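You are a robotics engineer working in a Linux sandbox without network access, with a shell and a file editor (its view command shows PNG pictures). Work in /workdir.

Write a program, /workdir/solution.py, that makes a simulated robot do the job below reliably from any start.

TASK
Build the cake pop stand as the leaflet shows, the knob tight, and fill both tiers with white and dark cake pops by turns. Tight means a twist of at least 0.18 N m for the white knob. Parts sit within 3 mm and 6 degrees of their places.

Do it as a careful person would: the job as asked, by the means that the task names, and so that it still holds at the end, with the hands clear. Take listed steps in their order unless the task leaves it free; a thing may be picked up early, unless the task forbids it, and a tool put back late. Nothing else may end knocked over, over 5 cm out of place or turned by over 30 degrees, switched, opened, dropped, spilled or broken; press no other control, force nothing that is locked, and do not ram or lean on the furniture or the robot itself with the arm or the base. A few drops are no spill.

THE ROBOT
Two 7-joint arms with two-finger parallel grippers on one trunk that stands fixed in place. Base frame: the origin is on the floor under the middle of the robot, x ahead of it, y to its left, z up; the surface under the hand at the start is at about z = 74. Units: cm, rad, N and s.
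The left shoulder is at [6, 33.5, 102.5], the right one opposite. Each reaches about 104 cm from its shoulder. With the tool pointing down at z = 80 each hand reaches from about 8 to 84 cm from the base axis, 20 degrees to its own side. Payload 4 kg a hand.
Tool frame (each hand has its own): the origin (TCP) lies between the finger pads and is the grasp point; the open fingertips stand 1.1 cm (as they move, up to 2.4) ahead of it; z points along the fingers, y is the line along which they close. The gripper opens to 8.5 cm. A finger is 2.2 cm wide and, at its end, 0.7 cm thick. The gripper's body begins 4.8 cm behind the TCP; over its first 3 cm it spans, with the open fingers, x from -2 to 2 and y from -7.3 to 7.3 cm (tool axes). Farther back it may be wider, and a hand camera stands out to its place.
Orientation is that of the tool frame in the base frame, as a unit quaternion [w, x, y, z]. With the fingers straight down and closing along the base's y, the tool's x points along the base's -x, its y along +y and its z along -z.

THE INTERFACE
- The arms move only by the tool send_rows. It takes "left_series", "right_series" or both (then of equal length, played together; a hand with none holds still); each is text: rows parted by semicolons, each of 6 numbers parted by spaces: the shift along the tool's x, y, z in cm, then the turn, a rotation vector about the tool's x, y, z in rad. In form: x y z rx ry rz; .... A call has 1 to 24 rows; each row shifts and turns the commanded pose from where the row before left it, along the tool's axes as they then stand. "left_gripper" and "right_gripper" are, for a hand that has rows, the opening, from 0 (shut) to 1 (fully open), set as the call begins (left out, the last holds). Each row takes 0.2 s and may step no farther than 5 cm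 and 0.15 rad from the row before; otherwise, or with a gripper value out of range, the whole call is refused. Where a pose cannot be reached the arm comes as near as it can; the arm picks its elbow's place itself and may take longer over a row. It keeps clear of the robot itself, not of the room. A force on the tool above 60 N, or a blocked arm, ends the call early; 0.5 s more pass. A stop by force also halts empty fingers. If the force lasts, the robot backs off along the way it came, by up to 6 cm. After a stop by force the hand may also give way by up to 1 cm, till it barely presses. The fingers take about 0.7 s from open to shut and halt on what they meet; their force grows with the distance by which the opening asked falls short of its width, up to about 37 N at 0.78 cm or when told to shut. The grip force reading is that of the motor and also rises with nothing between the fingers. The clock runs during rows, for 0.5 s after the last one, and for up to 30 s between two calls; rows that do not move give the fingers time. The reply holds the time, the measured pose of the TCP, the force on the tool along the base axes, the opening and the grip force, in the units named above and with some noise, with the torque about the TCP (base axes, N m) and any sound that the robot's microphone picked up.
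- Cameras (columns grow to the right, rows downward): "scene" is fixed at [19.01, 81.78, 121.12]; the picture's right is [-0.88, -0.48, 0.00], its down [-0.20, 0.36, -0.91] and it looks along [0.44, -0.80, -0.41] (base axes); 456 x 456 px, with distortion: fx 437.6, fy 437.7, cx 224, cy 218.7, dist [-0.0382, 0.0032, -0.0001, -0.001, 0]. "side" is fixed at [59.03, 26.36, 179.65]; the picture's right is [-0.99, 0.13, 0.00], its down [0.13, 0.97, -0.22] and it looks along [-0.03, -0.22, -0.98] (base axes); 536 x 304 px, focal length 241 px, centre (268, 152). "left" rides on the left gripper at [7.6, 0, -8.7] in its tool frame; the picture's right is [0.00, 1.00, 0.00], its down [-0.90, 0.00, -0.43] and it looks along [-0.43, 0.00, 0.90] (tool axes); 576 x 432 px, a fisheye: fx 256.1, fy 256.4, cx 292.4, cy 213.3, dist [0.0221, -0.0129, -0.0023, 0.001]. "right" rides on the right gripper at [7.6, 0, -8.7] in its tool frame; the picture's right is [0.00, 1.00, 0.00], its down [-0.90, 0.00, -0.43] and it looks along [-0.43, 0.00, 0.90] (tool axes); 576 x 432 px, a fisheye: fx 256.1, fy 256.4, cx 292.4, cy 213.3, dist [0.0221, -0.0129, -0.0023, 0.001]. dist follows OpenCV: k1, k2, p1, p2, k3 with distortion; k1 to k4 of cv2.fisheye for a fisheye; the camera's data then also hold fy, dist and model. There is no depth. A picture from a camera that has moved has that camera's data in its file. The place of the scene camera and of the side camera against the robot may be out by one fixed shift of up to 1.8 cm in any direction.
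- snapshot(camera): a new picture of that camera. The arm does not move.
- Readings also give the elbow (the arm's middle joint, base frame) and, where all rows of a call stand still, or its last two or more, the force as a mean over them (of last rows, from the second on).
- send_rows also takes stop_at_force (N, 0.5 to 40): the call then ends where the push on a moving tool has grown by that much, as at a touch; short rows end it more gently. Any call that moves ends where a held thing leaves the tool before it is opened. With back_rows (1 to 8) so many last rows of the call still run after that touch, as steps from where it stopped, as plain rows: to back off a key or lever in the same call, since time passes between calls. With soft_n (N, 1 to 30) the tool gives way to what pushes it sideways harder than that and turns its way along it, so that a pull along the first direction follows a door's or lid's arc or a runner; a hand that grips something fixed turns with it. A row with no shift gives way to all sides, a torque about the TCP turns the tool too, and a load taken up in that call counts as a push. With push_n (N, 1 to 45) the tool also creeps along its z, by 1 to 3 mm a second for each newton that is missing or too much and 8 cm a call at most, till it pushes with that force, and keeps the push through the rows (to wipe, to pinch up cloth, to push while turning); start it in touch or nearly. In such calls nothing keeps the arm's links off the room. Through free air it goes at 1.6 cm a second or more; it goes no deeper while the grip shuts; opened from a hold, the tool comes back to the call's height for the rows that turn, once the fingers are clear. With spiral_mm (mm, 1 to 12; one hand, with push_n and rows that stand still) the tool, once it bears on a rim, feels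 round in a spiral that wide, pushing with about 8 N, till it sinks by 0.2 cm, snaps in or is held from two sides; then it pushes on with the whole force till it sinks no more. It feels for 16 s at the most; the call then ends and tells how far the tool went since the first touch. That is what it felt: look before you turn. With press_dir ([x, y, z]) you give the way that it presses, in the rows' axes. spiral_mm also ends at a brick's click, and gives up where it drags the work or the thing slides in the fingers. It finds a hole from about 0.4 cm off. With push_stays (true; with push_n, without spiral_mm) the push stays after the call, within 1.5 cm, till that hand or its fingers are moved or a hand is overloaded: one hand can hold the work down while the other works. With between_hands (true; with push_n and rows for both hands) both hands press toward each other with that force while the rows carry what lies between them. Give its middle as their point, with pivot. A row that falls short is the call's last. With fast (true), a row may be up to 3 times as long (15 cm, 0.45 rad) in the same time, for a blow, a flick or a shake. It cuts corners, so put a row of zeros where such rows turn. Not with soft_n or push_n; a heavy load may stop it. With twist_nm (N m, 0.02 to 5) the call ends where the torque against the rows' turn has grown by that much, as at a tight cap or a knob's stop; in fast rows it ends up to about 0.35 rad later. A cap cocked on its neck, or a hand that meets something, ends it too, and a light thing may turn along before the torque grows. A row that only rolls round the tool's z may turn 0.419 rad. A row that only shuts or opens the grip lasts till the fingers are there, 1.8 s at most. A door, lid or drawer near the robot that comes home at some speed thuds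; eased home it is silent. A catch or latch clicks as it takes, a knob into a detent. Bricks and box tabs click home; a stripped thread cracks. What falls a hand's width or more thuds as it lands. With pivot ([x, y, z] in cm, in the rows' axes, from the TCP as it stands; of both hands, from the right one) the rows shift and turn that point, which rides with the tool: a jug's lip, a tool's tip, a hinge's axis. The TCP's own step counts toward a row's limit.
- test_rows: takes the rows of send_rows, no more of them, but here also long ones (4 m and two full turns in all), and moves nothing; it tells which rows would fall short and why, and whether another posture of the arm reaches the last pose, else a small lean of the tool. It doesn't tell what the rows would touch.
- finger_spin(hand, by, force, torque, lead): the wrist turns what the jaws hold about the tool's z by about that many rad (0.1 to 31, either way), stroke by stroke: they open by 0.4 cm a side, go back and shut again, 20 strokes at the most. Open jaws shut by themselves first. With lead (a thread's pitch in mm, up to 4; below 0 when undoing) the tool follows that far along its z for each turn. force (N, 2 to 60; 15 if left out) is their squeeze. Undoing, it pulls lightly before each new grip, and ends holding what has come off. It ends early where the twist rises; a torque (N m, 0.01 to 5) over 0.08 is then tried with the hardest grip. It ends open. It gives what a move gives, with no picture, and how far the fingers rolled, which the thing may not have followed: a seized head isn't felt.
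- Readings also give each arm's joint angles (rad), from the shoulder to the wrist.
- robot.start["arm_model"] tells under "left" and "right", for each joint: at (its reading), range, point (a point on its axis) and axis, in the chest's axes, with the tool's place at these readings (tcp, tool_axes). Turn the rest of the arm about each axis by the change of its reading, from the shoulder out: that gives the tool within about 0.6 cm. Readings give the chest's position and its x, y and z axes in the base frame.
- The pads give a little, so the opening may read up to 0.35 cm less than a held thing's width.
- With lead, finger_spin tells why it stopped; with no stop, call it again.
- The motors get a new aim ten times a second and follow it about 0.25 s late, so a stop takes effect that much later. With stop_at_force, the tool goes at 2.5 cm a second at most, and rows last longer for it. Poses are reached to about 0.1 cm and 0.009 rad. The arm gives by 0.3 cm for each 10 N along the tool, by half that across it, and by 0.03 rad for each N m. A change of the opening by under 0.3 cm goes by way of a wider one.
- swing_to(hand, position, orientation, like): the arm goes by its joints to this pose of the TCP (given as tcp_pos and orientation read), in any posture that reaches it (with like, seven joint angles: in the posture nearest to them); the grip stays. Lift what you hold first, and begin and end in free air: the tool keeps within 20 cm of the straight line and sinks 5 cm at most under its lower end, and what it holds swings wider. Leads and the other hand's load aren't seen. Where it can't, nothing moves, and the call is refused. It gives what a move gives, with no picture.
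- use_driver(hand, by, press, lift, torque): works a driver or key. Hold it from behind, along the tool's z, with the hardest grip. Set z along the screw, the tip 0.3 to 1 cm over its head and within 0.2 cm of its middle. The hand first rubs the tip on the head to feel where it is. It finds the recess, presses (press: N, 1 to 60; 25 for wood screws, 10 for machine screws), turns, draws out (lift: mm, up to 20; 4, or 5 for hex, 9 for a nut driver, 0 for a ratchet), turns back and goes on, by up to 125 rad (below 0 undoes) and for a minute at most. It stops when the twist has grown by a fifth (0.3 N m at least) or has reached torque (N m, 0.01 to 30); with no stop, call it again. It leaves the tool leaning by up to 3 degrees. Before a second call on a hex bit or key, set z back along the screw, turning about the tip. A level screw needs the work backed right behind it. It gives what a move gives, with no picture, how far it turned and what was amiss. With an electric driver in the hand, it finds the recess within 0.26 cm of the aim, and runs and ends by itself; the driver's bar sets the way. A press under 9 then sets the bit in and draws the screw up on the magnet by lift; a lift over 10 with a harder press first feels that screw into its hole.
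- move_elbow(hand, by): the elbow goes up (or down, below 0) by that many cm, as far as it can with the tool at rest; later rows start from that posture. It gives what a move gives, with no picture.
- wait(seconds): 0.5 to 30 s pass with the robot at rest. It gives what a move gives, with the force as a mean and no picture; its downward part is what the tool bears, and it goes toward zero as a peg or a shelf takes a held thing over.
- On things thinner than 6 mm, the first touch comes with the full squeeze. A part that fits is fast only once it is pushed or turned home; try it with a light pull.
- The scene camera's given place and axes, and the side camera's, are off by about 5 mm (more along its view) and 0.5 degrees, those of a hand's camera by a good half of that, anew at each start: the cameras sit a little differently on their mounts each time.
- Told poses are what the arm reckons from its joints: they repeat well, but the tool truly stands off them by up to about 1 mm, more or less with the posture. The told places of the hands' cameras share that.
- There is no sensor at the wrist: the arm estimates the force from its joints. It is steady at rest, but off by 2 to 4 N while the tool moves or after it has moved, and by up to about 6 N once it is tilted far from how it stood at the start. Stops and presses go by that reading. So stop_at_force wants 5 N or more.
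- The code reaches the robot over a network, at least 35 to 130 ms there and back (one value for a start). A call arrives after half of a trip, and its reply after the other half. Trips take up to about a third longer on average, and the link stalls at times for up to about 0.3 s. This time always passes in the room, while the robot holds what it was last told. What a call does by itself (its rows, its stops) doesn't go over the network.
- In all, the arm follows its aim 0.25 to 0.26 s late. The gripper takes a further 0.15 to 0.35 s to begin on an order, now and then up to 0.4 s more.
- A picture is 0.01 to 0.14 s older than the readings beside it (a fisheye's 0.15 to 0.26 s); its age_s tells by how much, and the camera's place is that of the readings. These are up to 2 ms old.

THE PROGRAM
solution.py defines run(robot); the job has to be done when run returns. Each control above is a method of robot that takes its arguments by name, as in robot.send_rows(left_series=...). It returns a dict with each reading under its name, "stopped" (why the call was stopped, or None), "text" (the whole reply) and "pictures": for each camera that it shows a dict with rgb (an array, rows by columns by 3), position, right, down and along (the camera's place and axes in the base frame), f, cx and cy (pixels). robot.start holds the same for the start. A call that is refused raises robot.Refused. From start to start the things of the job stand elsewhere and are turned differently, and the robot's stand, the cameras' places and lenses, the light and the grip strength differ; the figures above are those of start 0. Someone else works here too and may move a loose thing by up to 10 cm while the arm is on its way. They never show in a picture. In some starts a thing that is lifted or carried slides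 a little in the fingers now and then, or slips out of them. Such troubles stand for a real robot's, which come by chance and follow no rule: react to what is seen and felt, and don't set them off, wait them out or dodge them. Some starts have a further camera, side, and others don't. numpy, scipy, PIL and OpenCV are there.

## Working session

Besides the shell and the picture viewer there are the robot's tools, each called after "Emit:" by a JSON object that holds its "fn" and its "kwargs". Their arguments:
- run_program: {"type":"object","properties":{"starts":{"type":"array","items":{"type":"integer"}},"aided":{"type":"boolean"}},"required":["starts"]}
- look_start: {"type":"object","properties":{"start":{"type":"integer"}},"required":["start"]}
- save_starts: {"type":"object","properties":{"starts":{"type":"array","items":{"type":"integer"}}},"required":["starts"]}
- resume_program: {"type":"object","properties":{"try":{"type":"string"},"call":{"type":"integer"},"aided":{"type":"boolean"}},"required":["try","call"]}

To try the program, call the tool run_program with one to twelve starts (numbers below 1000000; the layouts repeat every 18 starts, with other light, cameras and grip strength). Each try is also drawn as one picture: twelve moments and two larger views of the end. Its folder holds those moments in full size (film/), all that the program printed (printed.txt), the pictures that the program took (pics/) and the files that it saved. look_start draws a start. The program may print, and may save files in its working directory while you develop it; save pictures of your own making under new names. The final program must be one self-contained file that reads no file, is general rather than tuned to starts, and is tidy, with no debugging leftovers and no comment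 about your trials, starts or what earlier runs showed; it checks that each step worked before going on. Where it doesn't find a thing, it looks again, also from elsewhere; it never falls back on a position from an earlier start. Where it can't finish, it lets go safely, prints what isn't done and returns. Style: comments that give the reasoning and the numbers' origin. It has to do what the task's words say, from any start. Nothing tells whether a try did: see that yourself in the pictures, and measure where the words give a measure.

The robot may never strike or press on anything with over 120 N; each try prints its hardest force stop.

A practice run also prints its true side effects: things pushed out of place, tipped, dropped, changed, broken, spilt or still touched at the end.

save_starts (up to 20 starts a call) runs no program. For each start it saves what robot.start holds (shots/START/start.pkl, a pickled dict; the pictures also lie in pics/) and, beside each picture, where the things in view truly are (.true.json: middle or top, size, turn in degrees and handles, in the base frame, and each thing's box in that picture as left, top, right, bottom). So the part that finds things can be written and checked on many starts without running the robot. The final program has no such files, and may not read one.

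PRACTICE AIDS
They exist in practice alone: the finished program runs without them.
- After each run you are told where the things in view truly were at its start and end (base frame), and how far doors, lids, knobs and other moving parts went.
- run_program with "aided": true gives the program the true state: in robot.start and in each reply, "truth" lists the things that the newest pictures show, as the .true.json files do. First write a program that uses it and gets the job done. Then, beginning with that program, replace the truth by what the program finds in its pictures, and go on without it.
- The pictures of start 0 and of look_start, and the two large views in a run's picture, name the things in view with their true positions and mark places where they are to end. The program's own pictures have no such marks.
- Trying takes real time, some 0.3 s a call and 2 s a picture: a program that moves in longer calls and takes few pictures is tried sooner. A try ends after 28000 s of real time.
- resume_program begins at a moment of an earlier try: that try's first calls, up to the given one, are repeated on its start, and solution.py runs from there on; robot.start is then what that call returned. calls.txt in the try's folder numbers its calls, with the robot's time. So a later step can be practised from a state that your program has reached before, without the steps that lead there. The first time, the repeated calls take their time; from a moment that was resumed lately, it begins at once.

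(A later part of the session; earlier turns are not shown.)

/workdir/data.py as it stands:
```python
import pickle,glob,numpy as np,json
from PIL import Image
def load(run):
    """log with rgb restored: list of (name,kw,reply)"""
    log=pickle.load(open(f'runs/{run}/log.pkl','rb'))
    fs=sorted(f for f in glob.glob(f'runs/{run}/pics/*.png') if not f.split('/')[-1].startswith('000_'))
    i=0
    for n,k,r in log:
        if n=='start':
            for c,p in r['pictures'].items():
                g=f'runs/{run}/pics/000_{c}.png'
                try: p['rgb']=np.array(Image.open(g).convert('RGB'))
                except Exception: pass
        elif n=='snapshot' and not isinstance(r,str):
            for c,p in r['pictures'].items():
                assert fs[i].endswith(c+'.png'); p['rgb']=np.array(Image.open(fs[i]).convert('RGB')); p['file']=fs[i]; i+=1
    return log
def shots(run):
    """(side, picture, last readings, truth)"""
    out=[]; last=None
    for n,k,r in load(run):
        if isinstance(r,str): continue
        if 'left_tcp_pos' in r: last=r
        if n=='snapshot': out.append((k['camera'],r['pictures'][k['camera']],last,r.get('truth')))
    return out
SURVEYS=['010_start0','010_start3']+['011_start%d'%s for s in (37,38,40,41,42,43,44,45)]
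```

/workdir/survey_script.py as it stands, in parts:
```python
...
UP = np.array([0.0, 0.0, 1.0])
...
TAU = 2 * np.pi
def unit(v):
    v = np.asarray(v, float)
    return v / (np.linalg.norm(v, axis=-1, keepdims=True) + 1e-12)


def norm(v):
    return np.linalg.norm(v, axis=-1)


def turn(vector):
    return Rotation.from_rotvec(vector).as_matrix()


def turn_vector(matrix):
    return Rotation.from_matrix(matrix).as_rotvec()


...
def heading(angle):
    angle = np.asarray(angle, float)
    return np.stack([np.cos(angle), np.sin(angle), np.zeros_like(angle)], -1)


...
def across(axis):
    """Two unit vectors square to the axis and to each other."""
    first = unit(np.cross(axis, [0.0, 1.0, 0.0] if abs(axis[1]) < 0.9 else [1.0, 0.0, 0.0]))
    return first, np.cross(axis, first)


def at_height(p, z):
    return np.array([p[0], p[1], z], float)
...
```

View /workdir/v/f.png

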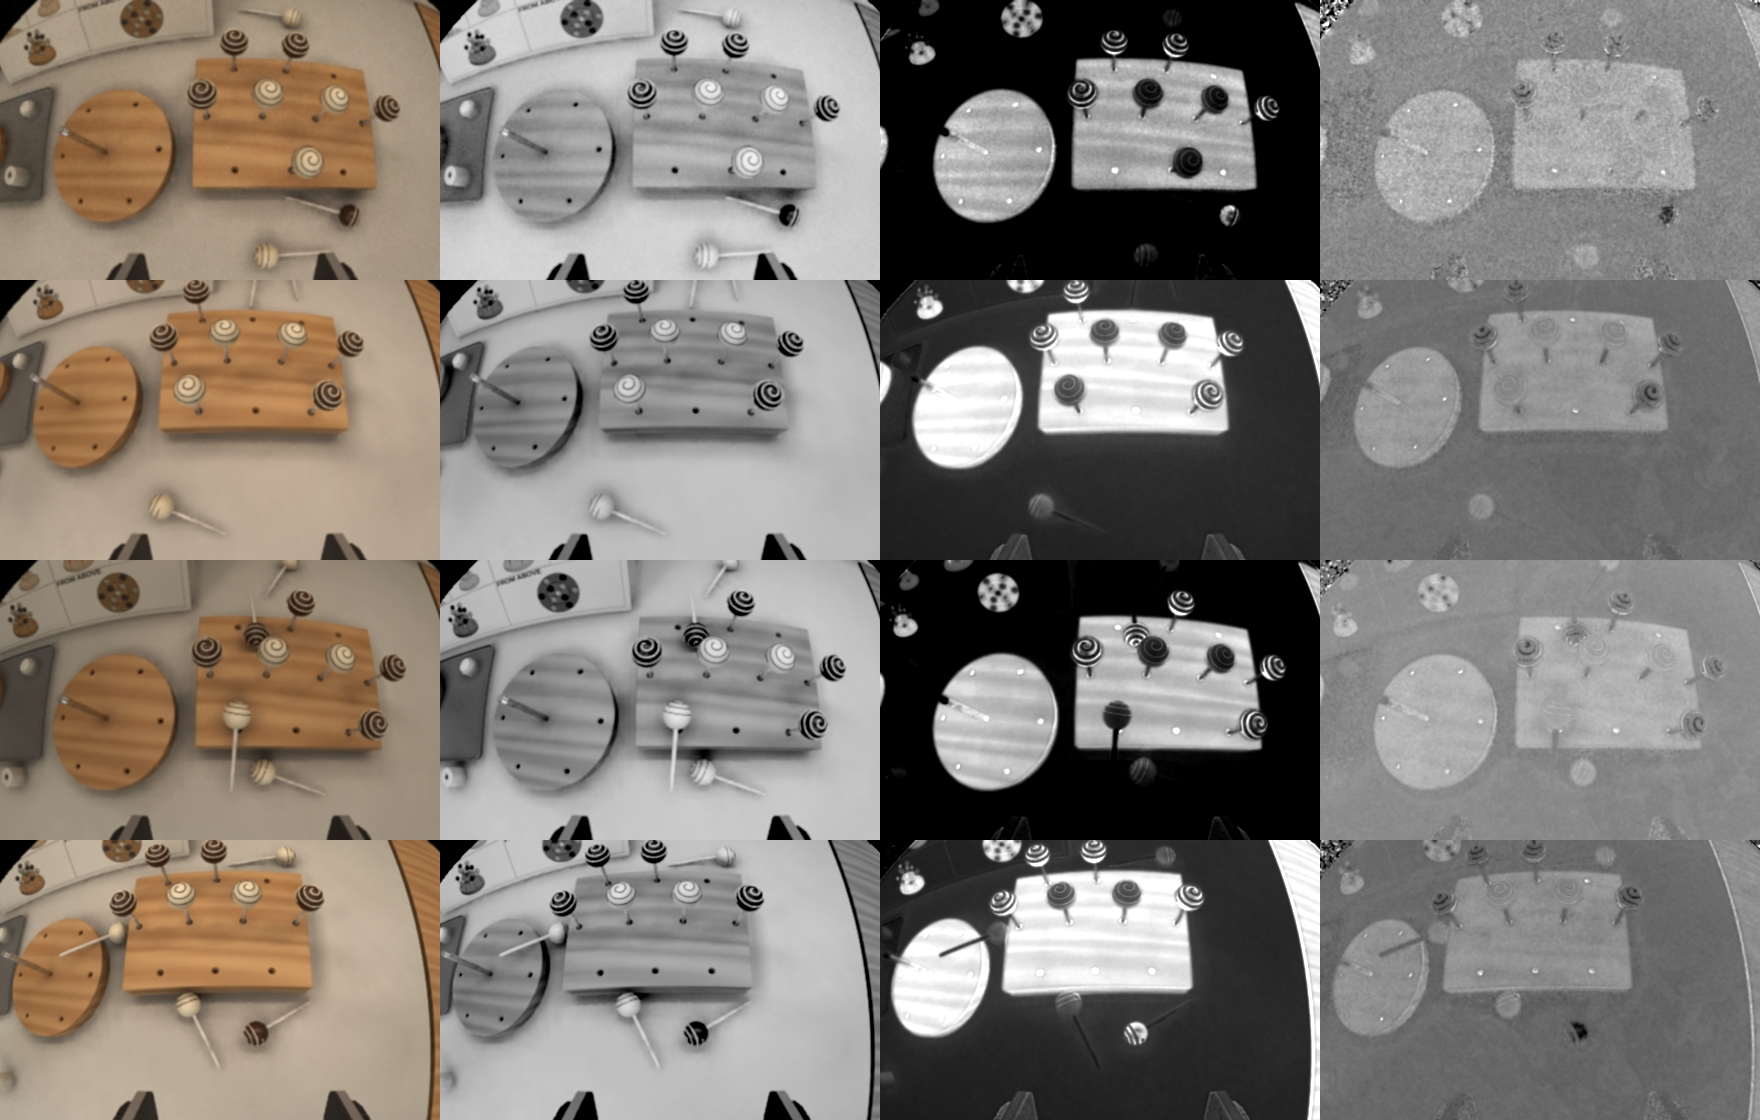

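```bash
cd /workdir; cat > src/b_gripper.py <<'E'


# ------------------------------------------------------------------ the gripper

OPEN = 8.5
PAD_HALF_WIDTH = 1.1
PAD_THICKNESS = 0.75
CAMERA_PLACE = np.array([7.6, 0.0, -8.7])
CAMERA_TILT = 0.4443            # the camera looks along (-0.43, 0, 0.90) of the tool
CAMERA_AXES = turn([0, -CAMERA_TILT, 0]) @ turn([0, 0, np.pi / 2])


def fingertip(opening):
    """How far the fingertips stand ahead of the TCP: they swing forward as they shut."""
    return float(np.interp(opening, [1.5, 3.0, 4.5, 6.5, OPEN], [2.4, 2.35, 2.14, 1.7, 1.06]))


def finger_boxes(opening):
    """Corners (low, high) in tool axes of boxes round the pads, their backs and the links."""
    half, tip = opening / 2, fingertip(opening)
    one = np.array([
        [[-PAD_HALF_WIDTH, half, tip - 3.75], [PAD_HALF_WIDTH, half + PAD_THICKNESS, tip]],
        [[-0.9, half + PAD_THICKNESS, tip - 3.75], [0.9, half + 1.25, tip - 0.6]],
        [[-1.5, half, tip - 5.2], [1.5, half + 1.8, tip - 3.7]],
        [[-1.5, half, tip - 5.2], [1.5, half + 3.3, tip - 4.1]],
        [[-1.9, min(half, 2.5), -9.5], [1.9, max(6.8, half + 3.2), tip - 5.0]]])
    other = np.sort(one * [1, -1, 1], axis=1)
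    palm = [[[-2.0, -4.0, -10.0], [2.0, 4.0, -4.8]]]
    return np.concatenate([one, other, palm])


# What lies behind the palm: the base, its cable box, the camera, the camera's holder
# and the wrist, whose centre is 31 cm behind the TCP.
BODY_BOXES = np.array([
    [[-3.9, -3.9, -14.0], [3.9, 3.9, -7.0]],
    [[-5.3, -2.0, -12.4], [-3.0, 2.0, -8.2]],
    [[4.0, -1.5, -12.5], [10.2, 1.5, -8.2]],
    [[3.7, -4.7, -16.5], [8.0, 4.7, -14.0]],
    [[-4.5, -4.5, -36.0], [4.5, 4.5, -14.0]]])


def box_corners(box):
    return np.array(list(itertools.product(*box.T)))


def box_edges(box, spacing):
    """Points along the twelve edges of a box."""
    corners = box_corners(box)
    return np.concatenate([
        np.linspace(a, b, int(norm(b - a) / spacing) + 2)
        for a, b in itertools.combinations(corners, 2) if np.count_nonzero(a != b) == 1])
E
cat > src/c_view.py <<'E'


# ------------------------------------------------------------------ pictures

LIGHT, WARM, YELLOW = range(3)


class View:
    """A hand camera's picture, in channels that don't depend on exposure or colour cast.

    LIGHT is 1 on the table.  WARM, log(red / blue), ignores shade: 0 on the table and on
    white parts, 0.2 on white chocolate, 0.65 on wood.  YELLOW is high on brass alone.
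    """

    def __init__(self, picture, side, tcp, opening, mount):
        self.side, self.tcp, self.opening = side, np.array(tcp, float), opening
        told = np.array([picture['right'], picture['down'], picture['along']], float).T
        self.tool = turn(turn_vector(told @ CAMERA_AXES.T))
        self.focal = np.array([picture['f'], picture.get('fy', picture['f'])])
        self.centre = np.array([picture['cx'], picture['cy']])
        self.dist = np.array(picture['dist'], float)
        rgb = cv2.GaussianBlur(np.asarray(picture['rgb'], np.float32), (0, 0), 0.7)
        self.size = rgb.shape[:2]
        self.set_mount(mount)
        rgb = (rgb + 2) / (self.table_colour(rgb) + 2)
        red, green, blue = np.moveaxis(np.log(cv2.GaussianBlur(rgb, (0, 0), 0.6)), -1, 0)
        self.channels = [np.float32(c) for c in (rgb.mean(-1), red - blue, 2 * green - red - blue)]

    def set_mount(self, mount):
        """mount: the camera's shift and turn, in tool axes, from its nominal place."""
        self.position = self.tcp + self.tool @ (CAMERA_PLACE + mount[:3])
        self.axes = self.tool @ turn(mount[3:]) @ CAMERA_AXES
        # The lens's image circle ends about 1.1 rad off its axis.
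        self.inside = np.zeros(self.size, np.uint8)
        cv2.circle(self.inside, tuple(int(c) for c in self.centre), int(1.07 * self.focal[0]), 1, -1)
        self.inside[:2] = self.inside[-2:] = 0
        self.free = self.inside.copy()
        for box in finger_boxes(self.opening):
            self.hide(self.from_tool(box_edges(box, 1.0)))

    def table_colour(self, rgb):
        """The table is the least warm of the bright surfaces."""
        pixels = rgb[self.free > 0][::7]
        pixels = pixels[pixels.sum(1) >= np.percentile(pixels.sum(1), 65)]
        warmth = np.log((pixels[:, 0] + 2) / (pixels[:, 2] + 2))
        return np.median(pixels[warmth < np.percentile(warmth, 25) + 0.06], axis=0)

    def hide(self, points):
        """Takes the hull of these points, and 3 px round it, out of the usable picture."""
        hull = cv2.convexHull(np.int32(self.project(points).round()))
        cv2.fillConvexPoly(self.free, hull, 0)
        cv2.polylines(self.free, [hull], True, 0, 6)

    def from_tool(self, points):
        return self.tcp + points @ self.tool.T

    def project(self, points):
        q = (points - self.position) @ self.axes
        off = np.hypot(q[..., 0], q[..., 1]) + 1e-9
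        angle = np.minimum(np.arctan2(off, q[..., 2]), 1.4)
        a2, k = angle * angle, self.dist
        scale = angle * (1 + a2 * (k[0] + a2 * (k[1] + a2 * (k[2] + a2 * k[3])))) / off
        return q[..., :2] * scale[..., None] * self.focal + self.centre

    def lookup(self, image, pixels, how=cv2.INTER_LINEAR):
        # cv2.remap takes maps of under 32767 rows and columns.
        flat = np.float32(pixels).reshape(-1, 2)
        padded = np.pad(flat, ((0, -len(flat) % 256 or 256), (0, 0))).reshape(-1, 256, 2)
        values = cv2.remap(image, padded, None, how, borderMode=cv2.BORDER_REPLICATE)
        return values.ravel()[:len(flat)].reshape(pixels.shape[:-1])

    def read(self, channel, points):
        """The channel where these points of the room appear; NaN where they can't be seen."""
        pixels = self.project(points)
        seen = self.lookup(self.free, pixels, cv2.INTER_NEAREST)
        return np.where(seen, self.lookup(self.channels[channel], pixels), np.nan)

    def sees(self, points):
        return self.lookup(self.free, self.project(points), cv2.INTER_NEAREST) > 0


class Edge:
    """Points of an outline, with the way along it and the way out of the thing.

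    sign tells whether the channel is higher inside (1), lower (-1) or either (0).
    """

    def __init__(self, points, along, outward, channel, sign):
        self.points, self.along, self.outward = np.broadcast_arrays(points, along, outward)
        self.channel, self.sign = channel, sign


def circle(centre, axis, radius, count, channel, sign):
    first, second = across(axis)
    angle = (np.arange(count)[:, None] + 0.5) * TAU / count
    outward = np.cos(angle) * first + np.sin(angle) * second
    return Edge(centre + radius * outward, np.cross(axis, outward), outward, channel, sign)


def line(a, b, outward, count, channel, sign):
    return Edge(np.linspace(a, b, count), unit(b - a), outward, channel, sign)


def ball_outline(centre, radius, view, count, channel, sign):
    sight = centre - view.position
    share = (radius / norm(sight)) ** 2
    return circle(centre - share * sight, unit(sight), radius * np.sqrt(1 - share), count, channel, sign)


def flanks(a, b, radius, view, count, channel, sign):
    """The two straight outlines of a cylinder from a to b."""
    axis = unit(b - a)
    toward = view.position - a
    toward = toward - axis * (toward @ axis)
    share = min(radius / norm(toward), 0.99)
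    sideways = np.cross(axis, unit(toward)) * np.sqrt(1 - share ** 2)
    outwards = [unit(toward) * share + sign_ * sideways for sign_ in (1, -1)]
    return [line(a + radius * out, b + radius * out, out, count, channel, sign) for out in outwards]


def find_steps(view, edge, reach, mask):
    """Looks across an edge, reach pixels to each side, for the nearest strong step.

    Returns the pixels found, the normals there, which points are in view and which had a step.
    """
    pixels = view.project(edge.points)
    along = unit(view.project(edge.points + 0.01 * edge.along) - pixels)
    normal = along[:, ::-1] * [1, -1]
    outward = view.project(edge.points + 0.01 * edge.outward) - pixels
    normal *= np.where(np.sum(normal * outward, -1) < 0, -1, 1)[:, None]
    offsets = np.arange(-reach - 1.5, reach + 1.6, 0.5)
    track = pixels[:, None] + offsets[:, None] * normal[:, None]
    profile = sum(view.lookup(view.channels[edge.channel], track + s * along[:, None]) for s in (-1, 0, 1)) / 3
    slope = (profile[:, :-4] - profile[:, 4:]) / 2
    slope = slope * edge.sign if edge.sign else np.abs(slope)
    offsets = offsets[2:-2]
    before, here, after = slope[:, :-2], slope[:, 1:-1], slope[:, 2:]
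    merit = np.where((here >= before) & (here > after), here, 0) * np.exp(-0.5 * (offsets[1:-1] / reach) ** 2)
    rows, best = np.arange(len(pixels)), merit.argmax(1)
    before, here, after = before[rows, best], here[rows, best], after[rows, best]
    shift = offsets[1:-1][best] + 0.25 * (before - after) / np.minimum(before - 2 * here + after, -1e-6)
    seen = view.lookup(mask, track[:, [2, -3]], cv2.INTER_NEAREST).all(1)
    # Grain makes slopes of up to about 0.008 a pixel.
    found = seen & (merit[rows, best] > 0) & (here > 0.012)
    return pixels + shift[:, None] * normal, normal, seen, found


class Fit:
    """Moves a thing's outline onto the steps in the pictures.

    outline(values, view) gives the thing's edges; spread tells how far each value may be
    off its start.  Afterwards: values, seen (points in view) and support (the share of
    them that lie within 1.2 px of a step).
    """

    def __init__(self, views, outline, start, spread, reaches=(6, 4, 2.5, 2), on_gripper=False):
        start, spread = np.array(start, float), np.array(spread, float)
        # One more value: blur and shade push all steps in or out by the same fraction of a pixel.
        state, width = np.zeros(len(start) + 1), np.append(spread, 0.5)

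        def pixels(values):
            return np.concatenate([view.project(np.concatenate([e.points for e in outline(values, view)]))
                                   for view in views])

        for reach in reaches:
            values = start + state[:-1] * spread
            steps = [find_steps(view, edge, reach, view.inside if on_gripper else view.free)
                     for view in views for edge in outline(values, view)]
            target, normal, seen, found = (np.concatenate(part) for part in zip(*steps))
            now = pixels(values)
            gap = np.sum((target - now) * normal, -1)
            slopes = [np.sum((pixels(values + nudge) - now) * normal, -1) / 1e-3 for nudge in np.diag(spread * 1e-3)]
            jacobian = np.stack(slopes + [np.full(len(gap), width[-1])], -1)
            gap += jacobian[:, :-1] @ state[:-1]
            for scale in np.geomspace(reach / 2, max(reach / 4, 0.5), 8):
                weight = found / (1 + ((gap - jacobian @ state) / scale) ** 2) ** 2
                weighted = jacobian.T * weight
                state = np.linalg.solve(weighted @ jacobian + np.eye(len(state)), weighted @ gap)
        self.values = start + state[:-1] * spread
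        self.error = np.sqrt(np.diag(np.linalg.inv(weighted @ jacobian + np.eye(len(state)))))[:-1] * spread
        self.swell = state[-1] * width[-1]
        self.misses = np.where(found, gap - jacobian @ state, np.nan)[seen]
        self.seen = int(seen.sum())
        self.support = np.sum(np.abs(self.misses) < 1.2) / max(self.seen, 1)
E
cat > dev.py <<'E'
import sys,glob,warnings,time; sys.path.insert(0,'/workdir')
from data import *
for f in sorted(glob.glob('/workdir/src/[a-y]_*.py')): exec(compile(open(f).read(),f,'exec'))
np.set_printoptions(precision=2,suppress=True,linewidth=200)
def views_of(run,mounts=None,told=False):
    out=[]; T={}
    for sd,p,r,t in shots(run):
        v=View(p,sd,r[sd+'_tcp_pos'],r[sd+'_grip_width'],np.zeros(6) if mounts is None else mounts[sd]); v.rgb=p['rgb']; v.pic=p; v.truth=t
        if told: v.tcp=np.array(p['position'])-v.tool@CAMERA_PLACE; v.set_mount(np.zeros(6) if mounts is None else mounts[sd])
        out.append(v)
        for x in t or []: T[(x['name'],tuple(np.round(np.array(x['centre'])/2)))]=x
    return out,list(T.values())
def named(T,n): return [t for t in T if n in t['name']]
def draw(v,edges,sc=3,box=None,gamma=0.7):
    im=cv2.resize((255*(v.rgb/255.)**gamma).astype(np.uint8),None,fx=sc,fy=sc,interpolation=cv2.INTER_CUBIC)
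    for e in edges:
        for u in v.project(e.points if hasattr(e,'points') else np.asarray(e).reshape(-1,3)): cv2.circle(im,tuple(int(round(((x+.5)*sc-.5)*4)) for x in u),4,(0,255,0),-1,cv2.LINE_AA,2)
    if box is not None: l,t,r,b=[int(x*sc) for x in box]; im=np.pad(im,((600,600),(600,600),(0,0)))[t+600:b+600,l+600:r+600]
    return im
def save(ims,cols,name='v/f.png'):
    h=max(i.shape[0] for i in ims); w=max(i.shape[1] for i in ims); W=np.zeros((h*((len(ims)+cols-1)//cols),w*cols,3),np.uint8)
    for k,i in enumerate(ims): W[k//cols*h:k//cols*h+i.shape[0],k%cols*w:k%cols*w+i.shape[1]]=i
    Image.fromarray(W).save(name)
E
cat > t_cal.py <<'E'
from dev import *
def remount(edges,view,m):
    R=view.tool@turn(m[3:]).T@view.tool.T; c=view.tcp+view.tool@CAMERA_PLACE
    for e in edges: e.points=c+(e.points-c-view.tool@m[:3])@R.T
    return edges
def foot(x,y,yaw,z,rr,rh,zh):
    E=[circle(np.array([x,y,z]),UP,rr,60,LIGHT,0)]
    for k in range(6): E.append(circle(np.array([x,y,z+zh])+rh*heading(yaw+k*TAU/6),UP,0.36,10,LIGHT,-1))
    return E
def pads(view,g=np.zeros(4)):
    h,t=view.opening/2,fingertip(view.opening)+g[0]; w=1.1+g[1]; th=0.75+g[2]; h+=g[3]; E=[]
    for s in (1,-1):
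        for a,b,o,n in (([-w,h,t-3.4],[-w,h,t-0.5],[0,-1,0],14),([-0.7,h,t],[0.7,h,t],[0,-1,0],8),([w,h+0.2,t],[w,h+th-0.15,t],[0,0,1],6),([w,h+th,t-0.15],[w,h+th,t-0.6],[0,1,0],4)):
            f=np.array([1,s,1]); E.append(line(view.from_tool(f*a),view.from_tool(f*b),view.tool@(f*o),n,LIGHT,-1))
    return E
if __name__=='__main__':
  ims=[]
  for run in SURVEYS:
   for told in (0,1):
    V,T=views_of(run,told=told); F=named(T,'foot')[0]; L=[v for v in V if v.side=='left']
    t0=time.time()
    f=Fit(L,lambda q,v:remount(foot(q[0],q[1],q[2],76.8,*q[3:6]),v,q[6:]),[*F['centre'][:2],np.radians(F['yaw']),9.4,7.8,0]+[0]*6,[.5,.5,.03,.1,.1,.1]+[.3]*3+[.006]*3,(8,6,4,2.5,2))
    q=f.values; print(run[-2:],'dxy',q[:2]-F['centre'][:2],'geo',q[3:6],'m',q[6:9],np.degrees(q[9:]),'sup %.2f rms %.2f sw %.2f'%(f.support,np.nanmedian(abs(f.misses))*1.48,f.swell),end=' ')
    if told: print()
    else:
      g=Fit([L[0],L[7],L[9]],lambda m,v:remount(pads(v),v,m),np.zeros(6),[.3]*3+[.005]*3,(10,6,4,2.5,2),True); m=g.values
      print('| pads',m[:3],np.degrees(m[3:]),'%.2f %.2f %.2f'%(g.support,np.nanmedian(abs(g.misses))*1.48,g.swell))
      if run[-2:]=='44': ims=[draw(v,remount(pads(v),v,m),4,(170,230,420,340)) for v in (L[7],L[9])]+[draw(v,remount(foot(q[0],q[1],q[2],76.8,*q[3:6]),v,q[6:]),4,(170,60,420,260)) for v in (L[2],L[4])]
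  save(ims,2)
E
python t_cal.py
```

```text
t0 dxy [-0.13  0.06] geo [ 9.48  7.69 -0.08] m [-0.17  0.24  0.34] [-0.04 -0.05 -0.14] sup 0.93 rms 0.40 sw -0.27 | pads [-0.1   0.17  0.6 ] [-0.16  0.11  0.08] 0.82 0.23 -0.80
t0 dxy [-0.16 -0.04] geo [ 9.47  7.68 -0.08] m [-0.21  0.24  0.35] [-0.07 -0.06 -0.11] sup 0.93 rms 0.41 sw -0.25 
t3 dxy [-0.02 -0.02] geo [ 9.47  7.71 -0.02] m [ 0.59  0.04 -0.54] [-0.46 -0.04  0.08] sup 0.92 rms 0.40 sw -0.06 | pads [ 0.66  0.07 -0.28] [-0.2   0.15  0.16] 0.80 0.38 -0.61
t3 dxy [-0.11 -0.01] geo [ 9.47  7.71 -0.01] m [ 0.57  0.02 -0.56] [-0.46 -0.05  0.1 ] sup 0.92 rms 0.41 sw -0.07 
37 dxy [0.03 0.01] geo [ 9.5   7.71 -0.09] m [ 0.08  0.11 -0.15] [-0.12  0.01 -0.04] sup 0.94 rms 0.48 sw -0.25 | pads [0.08 0.05 0.08] [-0.07  0.13 -0.02] 0.78 0.23 -0.72
37 dxy [0.  0.1] geo [ 9.49  7.71 -0.09] m [ 0.06  0.09 -0.18] [-0.13 -0.01 -0.06] sup 0.94 rms 0.48 sw -0.26 
38 dxy [-0.05  0.  ] geo [ 9.48  7.71 -0.06] m [0.15 0.08 0.06] [ 0.01  0.04 -0.11] sup 0.89 rms 0.44 sw -0.24 | pads [0.19 0.05 0.32] [-0.04  0.19 -0.03] 0.80 0.32 -0.80
38 dxy [-0.04 -0.07] geo [ 9.48  7.71 -0.05] m [0.12 0.09 0.04] [ 0.04  0.05 -0.14] sup 0.89 rms 0.48 sw -0.20 
40 dxy [-0.01 -0.05] geo [ 9.49  7.72 -0.06] m [ 0.37 -0.19 -0.17] [-0.28  0.19 -0.13] sup 0.90 rms 0.54 sw -0.34 | pads [ 0.44 -0.14  0.07] [0.01 0.15 0.01] 0.84 0.26 -0.80
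40 dxy [-0.1  -0.01] geo [ 9.49  7.71 -0.06] m [ 0.29 -0.19 -0.19] [-0.25  0.26 -0.13] sup 0.90 rms 0.52 sw -0.35 
41 dxy [ 0.02 -0.11] geo [ 9.53  7.71 -0.06] m [-0.53 -0.38  0.42] [-0.24  0.13  0.33] sup 0.90 rms 0.56 sw -0.29 | pads [-0.51 -0.36  0.62] [-0.1   0.15  0.27] 0.79 0.36 -0.81
41 dxy [ 0.1  -0.07] geo [ 9.52  7.7  -0.07] m [-0.69 -0.37  0.35] [-0.23  0.13  0.32] sup 0.90 rms 0.55 sw -0.28 
42 dxy [ 0.   -0.04] geo [ 9.49  7.71 -0.01] m [-0.26 -0.11  0.8 ] [ 0.3  -0.19 -0.31] sup 0.90 rms 0.49 sw -0.14 | pads [-0.23 -0.16  1.02] [ 0.17  0.14 -0.18] 0.82 0.33 -0.91
42 dxy [ 0.1  -0.07] geo [ 9.49  7.71 -0.02] m [-0.29 -0.11  0.79] [ 0.28 -0.21 -0.3 ] sup 0.90 rms 0.48 sw -0.13 
43 dxy [ 0.09 -0.05] geo [ 9.5   7.7  -0.06] m [-0.21 -0.08  0.22] [ 0.07 -0.07  0.11] sup 0.89 rms 0.47 sw -0.35 | pads [-0.21 -0.24  0.43] [-0.02  0.14  0.08] 0.79 0.31 -0.93
43 dxy [0.07 0.07] geo [ 9.48  7.69 -0.07] m [-0.28 -0.09  0.24] [ 0.06 -0.05  0.09] sup 0.89 rms 0.49 sw -0.37 
44 dxy [-0.03  0.05] geo [ 9.5   7.7  -0.12] m [ 0.09  0.17 -0.33] [ 0.01  0.06 -0.04] sup 0.93 rms 0.45 sw -0.43 | pads [ 0.15  0.09 -0.11] [-0.05  0.1   0.03] 0.81 0.27 -0.70
44 dxy [-0.01 -0.06] geo [ 9.51  7.7  -0.11] m [ 0.07  0.13 -0.33] [-0.05  0.04 -0.07] sup 0.92 rms 0.43 sw -0.41 
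45 dxy [-0.04 -0.03] geo [ 9.47  7.7  -0.08] m [-0.03  0.28  0.18] [-0.1  -0.14  0.08] sup 0.90 rms 0.48 sw -0.32 | pads [0.02 0.24 0.31] [-0.14  0.19  0.08] 0.83 0.25 -0.76
45 dxy [0.04 0.06] geo [ 9.47  7.69 -0.09] m [-0.05  0.26  0.17] [-0.14 -0.15  0.08] sup 0.91 rms 0.50 sw -0.32 
```

View /workdir/v/f.png

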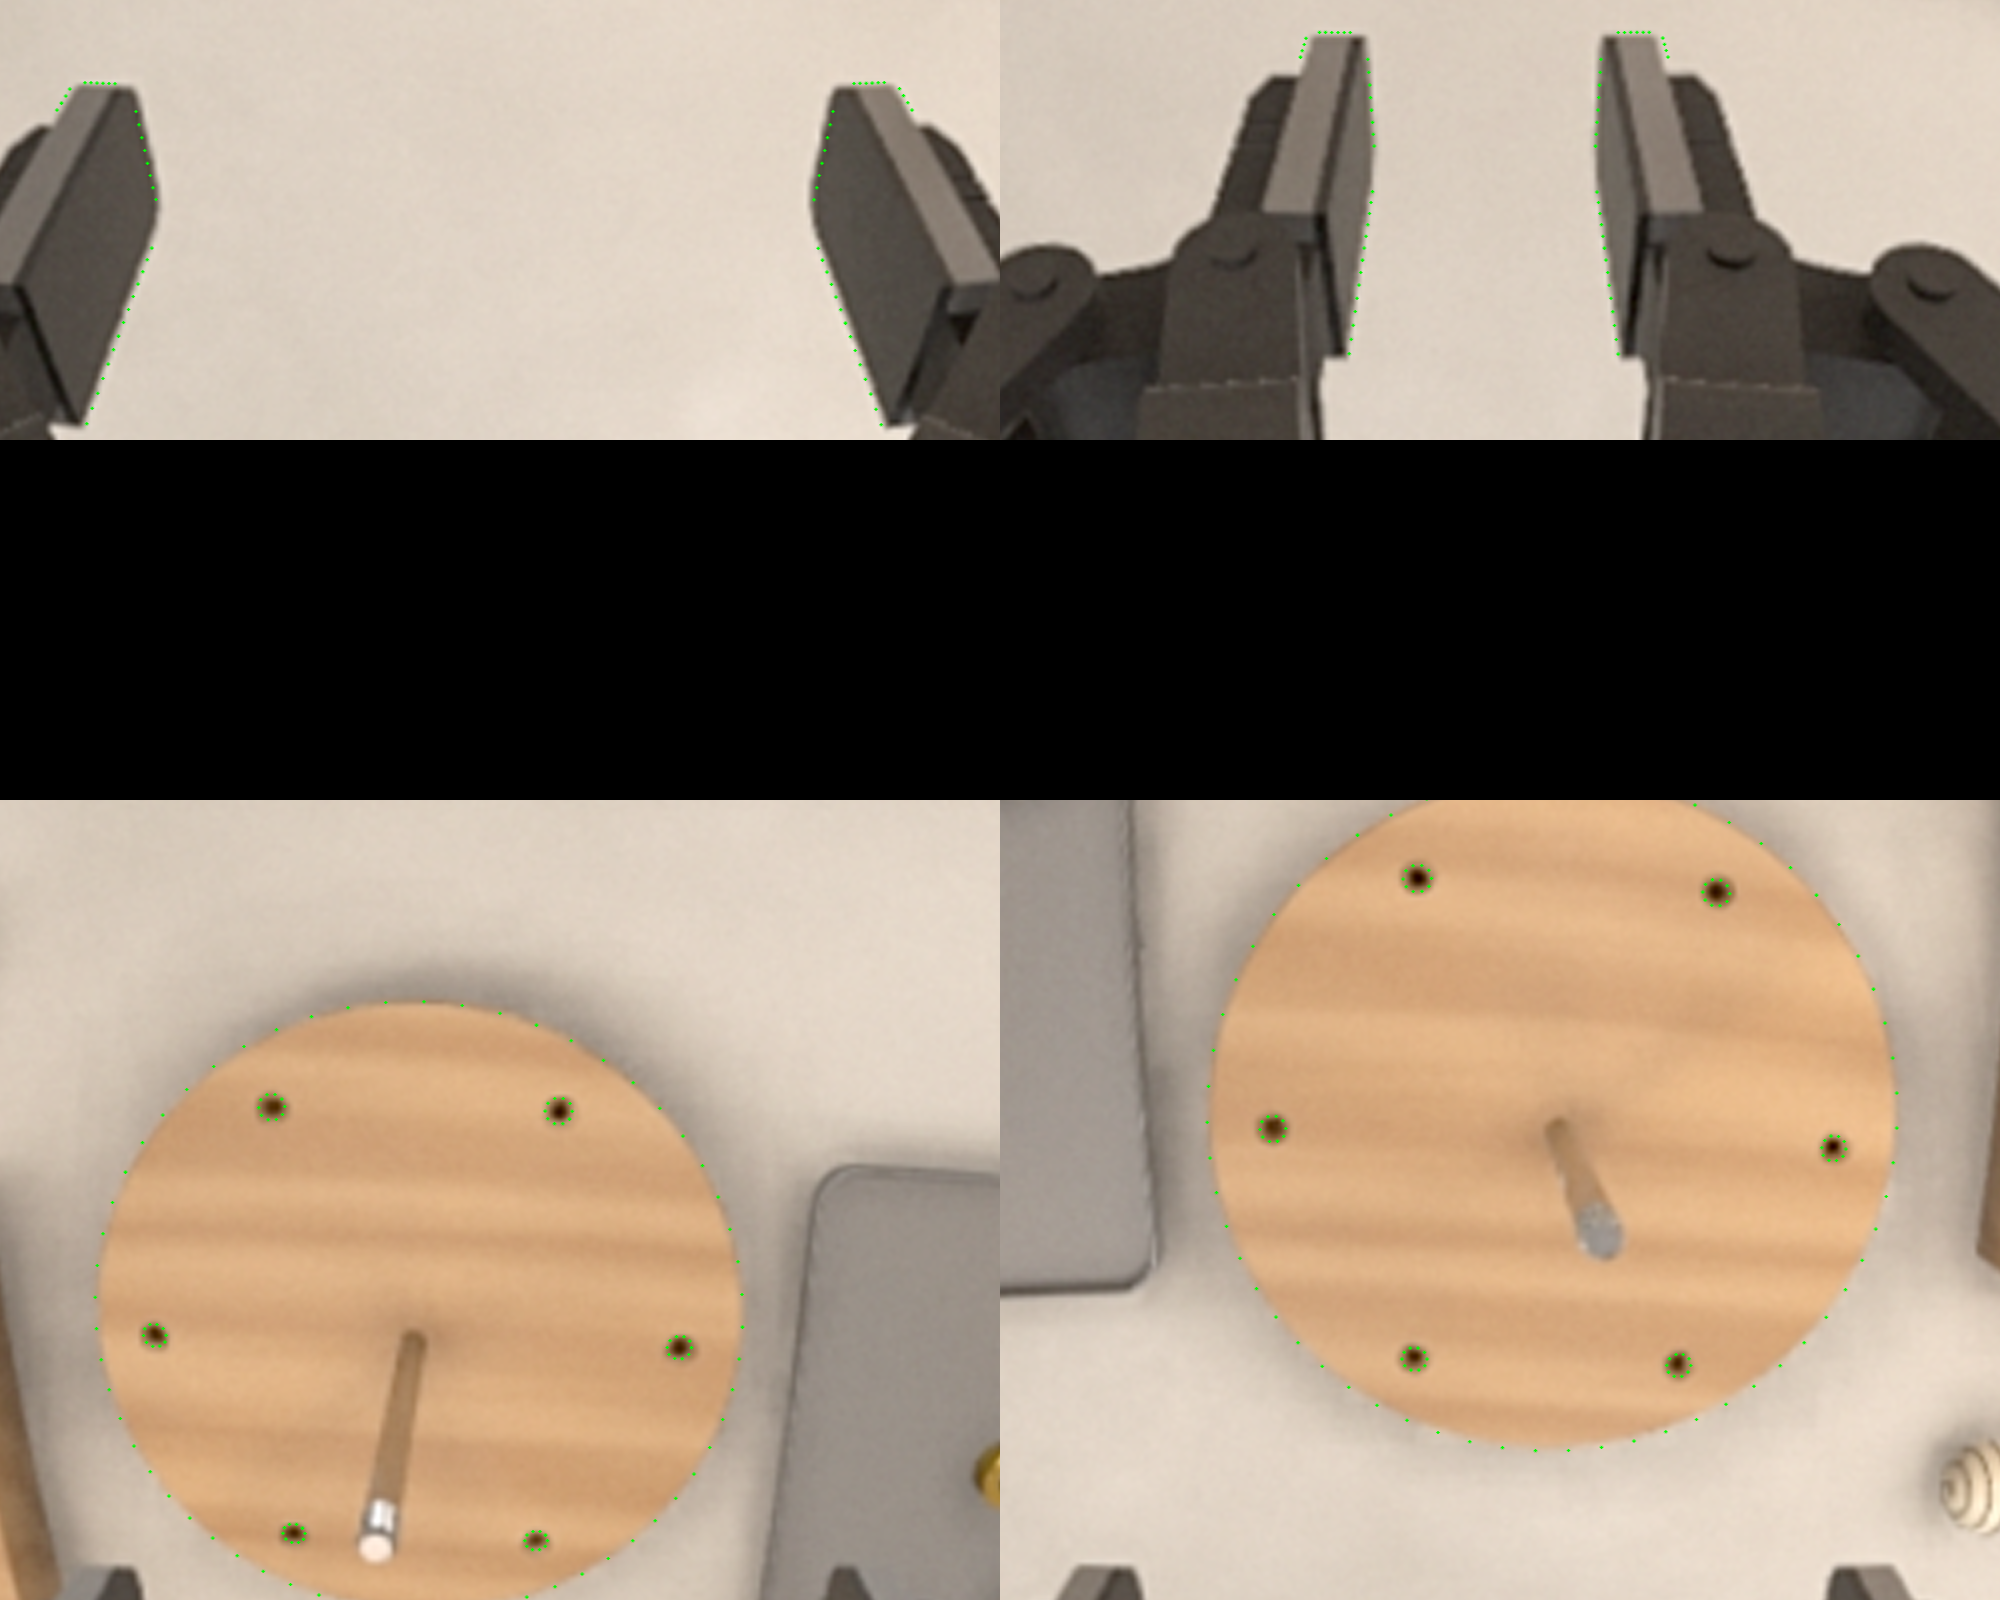

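```bash
cd /workdir; cat > t_cal2.py <<'E'
from t_cal import *
def foot2(x,y,yaw,v):
    c=np.array([x,y,76.8]); e=circle(c,UP,9.5,72,WARM,1)
    far=np.sum(e.outward*(e.points-v.position),-1)>0
    return [e]+[circle(c-[0,0,0.07]+7.7*heading(yaw+k*TAU/6),UP,0.33,10,LIGHT,-1) for k in range(6)]
def pads2(view,g):
    o=int(view.opening<5); h=(1.5 if o else 4.25)+g[o]; t=(2.35 if o else 1.06)+g[2+o]; w=1.1+g[4]; th=0.75+g[5]; E=[]
    for s in (1,-1):
        for a,b,o,n in (([-w,h,t-3.3],[-w,h,t-0.5],[0,-1,0],14),([-0.6,h,t],[0.6,h,t],[0,-1,0],8),([w,h+0.2,t],[w,h+th-0.15,t],[0,0,1],6),([w,h+th,t-0.15],[w,h+th,t-0.6],[0,1,0],4)):
            f=np.array([1,s,1]); E.append(line(view.from_tool(f*a),view.from_tool(f*b),view.tool@(f*o),n,LIGHT,-1))
    return E
A=[];M={};VV={}
for run in SURVEYS:
    V,T=views_of(run); F=named(T,'foot')[0]; L=[v for v in V if v.side=='left']; VV[run]=(V,F)
    f=Fit(L,lambda q,v:remount(foot(q[0],q[1],q[2],76.8,9.5,7.7,-.07),v,q[3:]),[*F['centre'][:2],np.radians(F['yaw'])]+[0]*6,[.5,.5,.03]+[.4]*3+[.006]*3,(8,6,4,2.5,2))
    M[run]=f.values[3:]
    for v in (L[0],L[7],L[8],L[9]): v.m=M[run]; A.append(v)
g=Fit(A,lambda g,v:remount(pads2(v,g),v,v.m),np.zeros(6),[.2]*6,(5,4,2.5,2),True); print(g.values,g.error,g.swell,g.support,np.nanmedian(abs(g.misses))*1.48)
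G=g.values; D=[]
for run in SURVEYS:
    V,F=VV[run]; L=[v for v in V if v.side=='left']
    g=Fit([L[0],L[7],L[8],L[9]],lambda m,v:remount(pads2(v,G),v,m),np.zeros(6),[.4]*3+[.005]*3,(14,8,4,2.5,2),True); m=g.values
    d=m-M[run]; 
    # error of a point seen at the pads / 10 cm beyond
    e=[ (CAMERA_PLACE+m[:3]+turn(m[3:])@turn(M[run][3:]).T@(np.array(P)-CAMERA_PLACE-M[run][:3]))-P for P in ([0,0,1.2],[0,0,11.])]
    print(run[-2:],d[:3],np.degrees(d[3:]),np.degrees(M[run][3:]),*e,'%.2f %.2f %.2f'%(g.support,np.nanmedian(abs(g.misses))*1.48,g.swell),[round(v.opening,2) for v in (L[0],L[7],L[8],L[9])])
E
python t_cal2.py
```

```text
[-0.04  0.01 -0.17 -0.16 -0.17  0.02] [0.01 0.02 0.02 0.03 0.01 0.03] -0.03723913780888135 0.6171875 1.081632083888267
t0 [ 0.04 -0.08  0.15] [-0.12 -0.13  0.21] [-0.03 -0.01 -0.13] [ 0.02 -0.08  0.13] [ 0.   -0.06  0.13] 0.96 0.13 0.54 [8.51, 8.51, 8.51, 3.0]
t3 [0.02 0.02 0.09] [ 0.15 -0.03  0.07] [-0.45 -0.07  0.09] [ 0.01 -0.02  0.08] [ 0.01 -0.04  0.08] 0.97 0.16 0.38 [8.5, 8.5, 8.5, 3.04]
37 [-0.05 -0.08  0.1 ] [-0.05 -0.08  0.02] [-0.11  0.02 -0.05] [-0.06 -0.07  0.09] [-0.08 -0.07  0.09] 0.95 0.11 0.54 [8.52, 8.52, 8.52, 3.0]
38 [ 0.   -0.04  0.11] [-0.01 -0.1   0.07] [ 0.02  0.03 -0.11] [-0.01 -0.04  0.1 ] [-0.03 -0.04  0.1 ] 0.95 0.17 0.35 [8.52, 8.52, 8.52, 3.04]
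40 [-0.01  0.06  0.09] [ 0.22 -0.23  0.16] [-0.29  0.17 -0.12] [-0.05 -0.01  0.06] [-0.08 -0.04  0.06] 0.97 0.17 0.32 [8.53, 8.53, 8.53, 3.02]
41 [-0.02  0.02  0.01] [ 0.05 -0.2  -0.07] [-0.25  0.12  0.31] [-0.05  0.02 -0.01] [-0.08  0.01 -0.01] 0.98 0.21 0.47 [8.52, 8.52, 8.52, 3.05]
42 [-0.03 -0.03  0.02] [-0.03  0.2   0.09] [ 0.27 -0.24 -0.32] [ 0.   -0.03  0.05] [ 0.04 -0.03  0.05] 0.96 0.16 0.57 [8.51, 8.51, 8.51, 2.96]
43 [-0.03 -0.16  0.05] [-0.16 -0.05 -0.02] [ 0.07 -0.07  0.11] [-0.04 -0.13  0.04] [-0.05 -0.1   0.04] 0.95 0.21 0.36 [8.51, 8.51, 8.51, 3.03]
44 [ 0.01 -0.09  0.09] [-0.11 -0.15  0.06] [ 0.01  0.07 -0.04] [-0.01 -0.08  0.07] [-0.04 -0.06  0.07] 0.96 0.14 0.48 [8.51, 8.51, 8.51, 3.01]
45 [ 0.01 -0.05  0.02] [-0.04  0.07 -0.02] [-0.11 -0.12  0.08] [ 0.02 -0.04  0.03] [ 0.03 -0.03  0.03] 0.97 0.12 0.50 [8.52, 8.52, 8.52, 3.0]
```

```bash
cd /workdir; cat >> t_cal2.py <<'E'
for it in range(3):
    Ms={};D=[]
    for run in SURVEYS:
        V,F=VV[run]; L=[v for v in V if v.side=='left']
        g=Fit([L[0],L[7],L[8],L[9]],lambda m,v:remount(pads2(v,G),v,m),np.zeros(6),[.4]*3+[.005]*3,(14,8,4,2.5,2),True); Ms[run]=g.values; D.append(g.values-M[run])
    D=np.mean(D,0); D[[1,3,5]]=0
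    for run in SURVEYS:
        for v in VV[run][0]: v.m=Ms[run]-D
    g=Fit(A,lambda g,v:remount(pads2(v,g),v,v.m),G,[.2]*6,(4,2.5,2),True); G=g.values; print('G',G.round(3).tolist(),D,g.swell,g.support,np.nanmedian(abs(g.misses))*1.48)
E
python t_cal2.py | tail -3
cat > t_stat.py <<'E'
from dev import *
def ball(t):
    a=np.radians(t['yaw']-90); ti=np.radians(t['tilt']); u=np.array([np.cos(a)*np.sin(ti),np.sin(a)*np.sin(ti),np.cos(ti)]); return np.array(t['centre'])+3.95*u,u
if __name__=='__main__':
 for run in SURVEYS:
  V,T=views_of(run)
  for side in ('left','right'):
    S={k:[] for k in 'WDFB'}
    for v in V:
        if v.side!=side: continue
        for t in T:
            k={'white cake pop':'W','dark cake pop':'D','round stand foot':'F','brass collar':'B'}.get(t['name'])
            if not k: continue
            if k in 'WD': c=ball(t)[0]; P=np.concatenate([ball_outline(c,r,v,12,0,0).points for r in (.3,.6,.9)])
            elif k=='F': P=circle(at_height(t['centre'],76.8),UP,5,30,0,0).points
            else: P=circle(np.array(t['centre'])+[0,0,.6],UP,.8,30,0,0).points
            if norm(P[0]-v.position)<36: S[k].append(np.stack([v.read(c,P) for c in range(3)],-1))
    f=lambda k,q:np.nanpercentile(np.concatenate(S[k]),q,axis=0) if S[k] else ''
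    print(run[-2:],side[0],'W',f('W',20),f('W',50),f('W',80),'D',f('D',25),f('D',60),'F',f('F',50),'B',f('B',60))
E
python t_stat.py 2>/dev/null
```

```text
G [-0.057, -0.01, -0.19, -0.196, -0.137, 0.073] [-0.    0.    0.07  0.   -0.    0.  ] -0.2173406645363595 0.96015625 0.1654049758377107
G [-0.062, -0.015, -0.186, -0.188, -0.135, 0.083] [-0.  0.  0.  0.  0.  0.] -0.32811777477200516 0.96015625 0.15551510692112996
G [-0.063, -0.016, -0.185, -0.186, -0.134, 0.085] [-0.  0. -0.  0.  0.  0.] -0.3568450565729278 0.96015625 0.15103583412336016
t0 l W [0.7  0.16 0.05] [0.83 0.21 0.07] [1.03 0.3  0.08] D [ 0.28  0.19 -0.04] [ 0.5   0.35 -0.01] F [0.75 0.56 0.07] B [0.72 1.08 0.65]
t0 r W [0.88 0.12 0.05] [1.01 0.14 0.06] [1.13 0.17 0.07] D [ 0.37  0.18 -0.04] [ 0.55  0.29 -0.01] F [0.71 0.59 0.08] B 
t3 l W [0.77 0.12 0.05] [0.91 0.16 0.06] [1.06 0.21 0.07] D [ 0.34  0.19 -0.06] [ 0.55  0.3  -0.  ] F [0.76 0.55 0.08] B [0.71 0.97 0.52]
t3 r W [0.73 0.15 0.05] [0.92 0.18 0.07] [1.03 0.24 0.08] D [ 0.39  0.23 -0.02] [0.54 0.33 0.01] F [0.77 0.6  0.1 ] B 
37 l W [0.75 0.12 0.05] [0.93 0.16 0.06] [1.06 0.2  0.08] D [ 0.33  0.19 -0.06] [ 0.51  0.27 -0.03] F [0.75 0.56 0.09] B [0.78 1.01 0.62]
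37 r W [0.82 0.1  0.05] [0.95 0.13 0.06] [1.08 0.17 0.07] D [ 0.37  0.16 -0.04] [ 0.54  0.28 -0.01] F  B 
38 l W [0.74 0.18 0.05] [0.78 0.51 0.07] [0.95 0.54 0.08] D [ 0.37  0.19 -0.03] [ 0.54  0.27 -0.  ] F [0.76 0.55 0.08] B [0.66 0.95 0.58]
38 r W [0.78 0.12 0.05] [0.95 0.15 0.06] [1.12 0.55 0.08] D [ 0.36  0.17 -0.05] [ 0.53  0.29 -0.02] F  B 
40 l W [0.84 0.13 0.05] [0.95 0.16 0.06] [1.05 0.21 0.07] D [ 0.36  0.2  -0.03] [0.54 0.3  0.  ] F [0.76 0.56 0.08] B [0.51 1.05 0.59]
40 r W [0.83 0.11 0.05] [0.95 0.14 0.06] [1.07 0.16 0.07] D [ 0.35  0.19 -0.03] [ 0.56  0.28 -0.01] F  B 
41 l W [0.68 0.19 0.06] [0.73 0.57 0.07] [0.83 0.62 0.08] D [ 0.25  0.25 -0.02] [0.41 0.49 0.02] F [0.75 0.55 0.07] B [0.63 1.04 0.56]
41 r W [0.75 0.12 0.05] [0.91 0.16 0.06] [1.1  0.27 0.07] D [ 0.33  0.19 -0.04] [ 0.52  0.33 -0.01] F [0.69 0.59 0.09] B 
42 l W [0.62 0.19 0.06] [0.74 0.25 0.07] [0.86 0.35 0.08] D [0.26 0.27 0.01] [0.42 0.47 0.03] F [0.73 0.57 0.07] B [0.51 1.13 0.69]
42 r W [0.93 0.11 0.05] [1.03 0.13 0.06] [1.14 0.16 0.07] D [ 0.43  0.19 -0.02] [ 0.59  0.25 -0.  ] F [0.72 0.58 0.08] B 
43 l W [0.79 0.13 0.05] [0.9  0.16 0.06] [1.02 0.21 0.07] D [ 0.39  0.18 -0.02] [ 0.56  0.25 -0.  ] F [0.74 0.57 0.07] B [0.64 1.   0.59]
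43 r W [0.8  0.12 0.05] [0.92 0.15 0.06] [1.03 0.19 0.07] D [ 0.39  0.18 -0.03] [0.55 0.27 0.  ] F  B 
44 l W [0.86 0.08 0.05] [0.97 0.13 0.07] [1.09 0.17 0.1 ] D [ 0.39  0.17 -0.05] [ 0.55  0.27 -0.02] F [0.73 0.55 0.07] B [0.53 1.07 0.61]
44 r W [0.82 0.11 0.05] [0.95 0.14 0.06] [1.06 0.17 0.07] D [ 0.42  0.18 -0.02] [0.55 0.24 0.01] F  B 
45 l W [0.68 0.15 0.04] [0.74 0.26 0.06] [1.   0.58 0.07] D [ 0.34  0.18 -0.04] [ 0.53  0.29 -0.01] F [0.74 0.56 0.07] B [0.65 1.09 0.6 ]
45 r W [0.82 0.11 0.05] [0.98 0.14 0.06] [1.12 0.18 0.07] D [ 0.38  0.13 -0.06] [ 0.61  0.26 -0.02] F  B 
```

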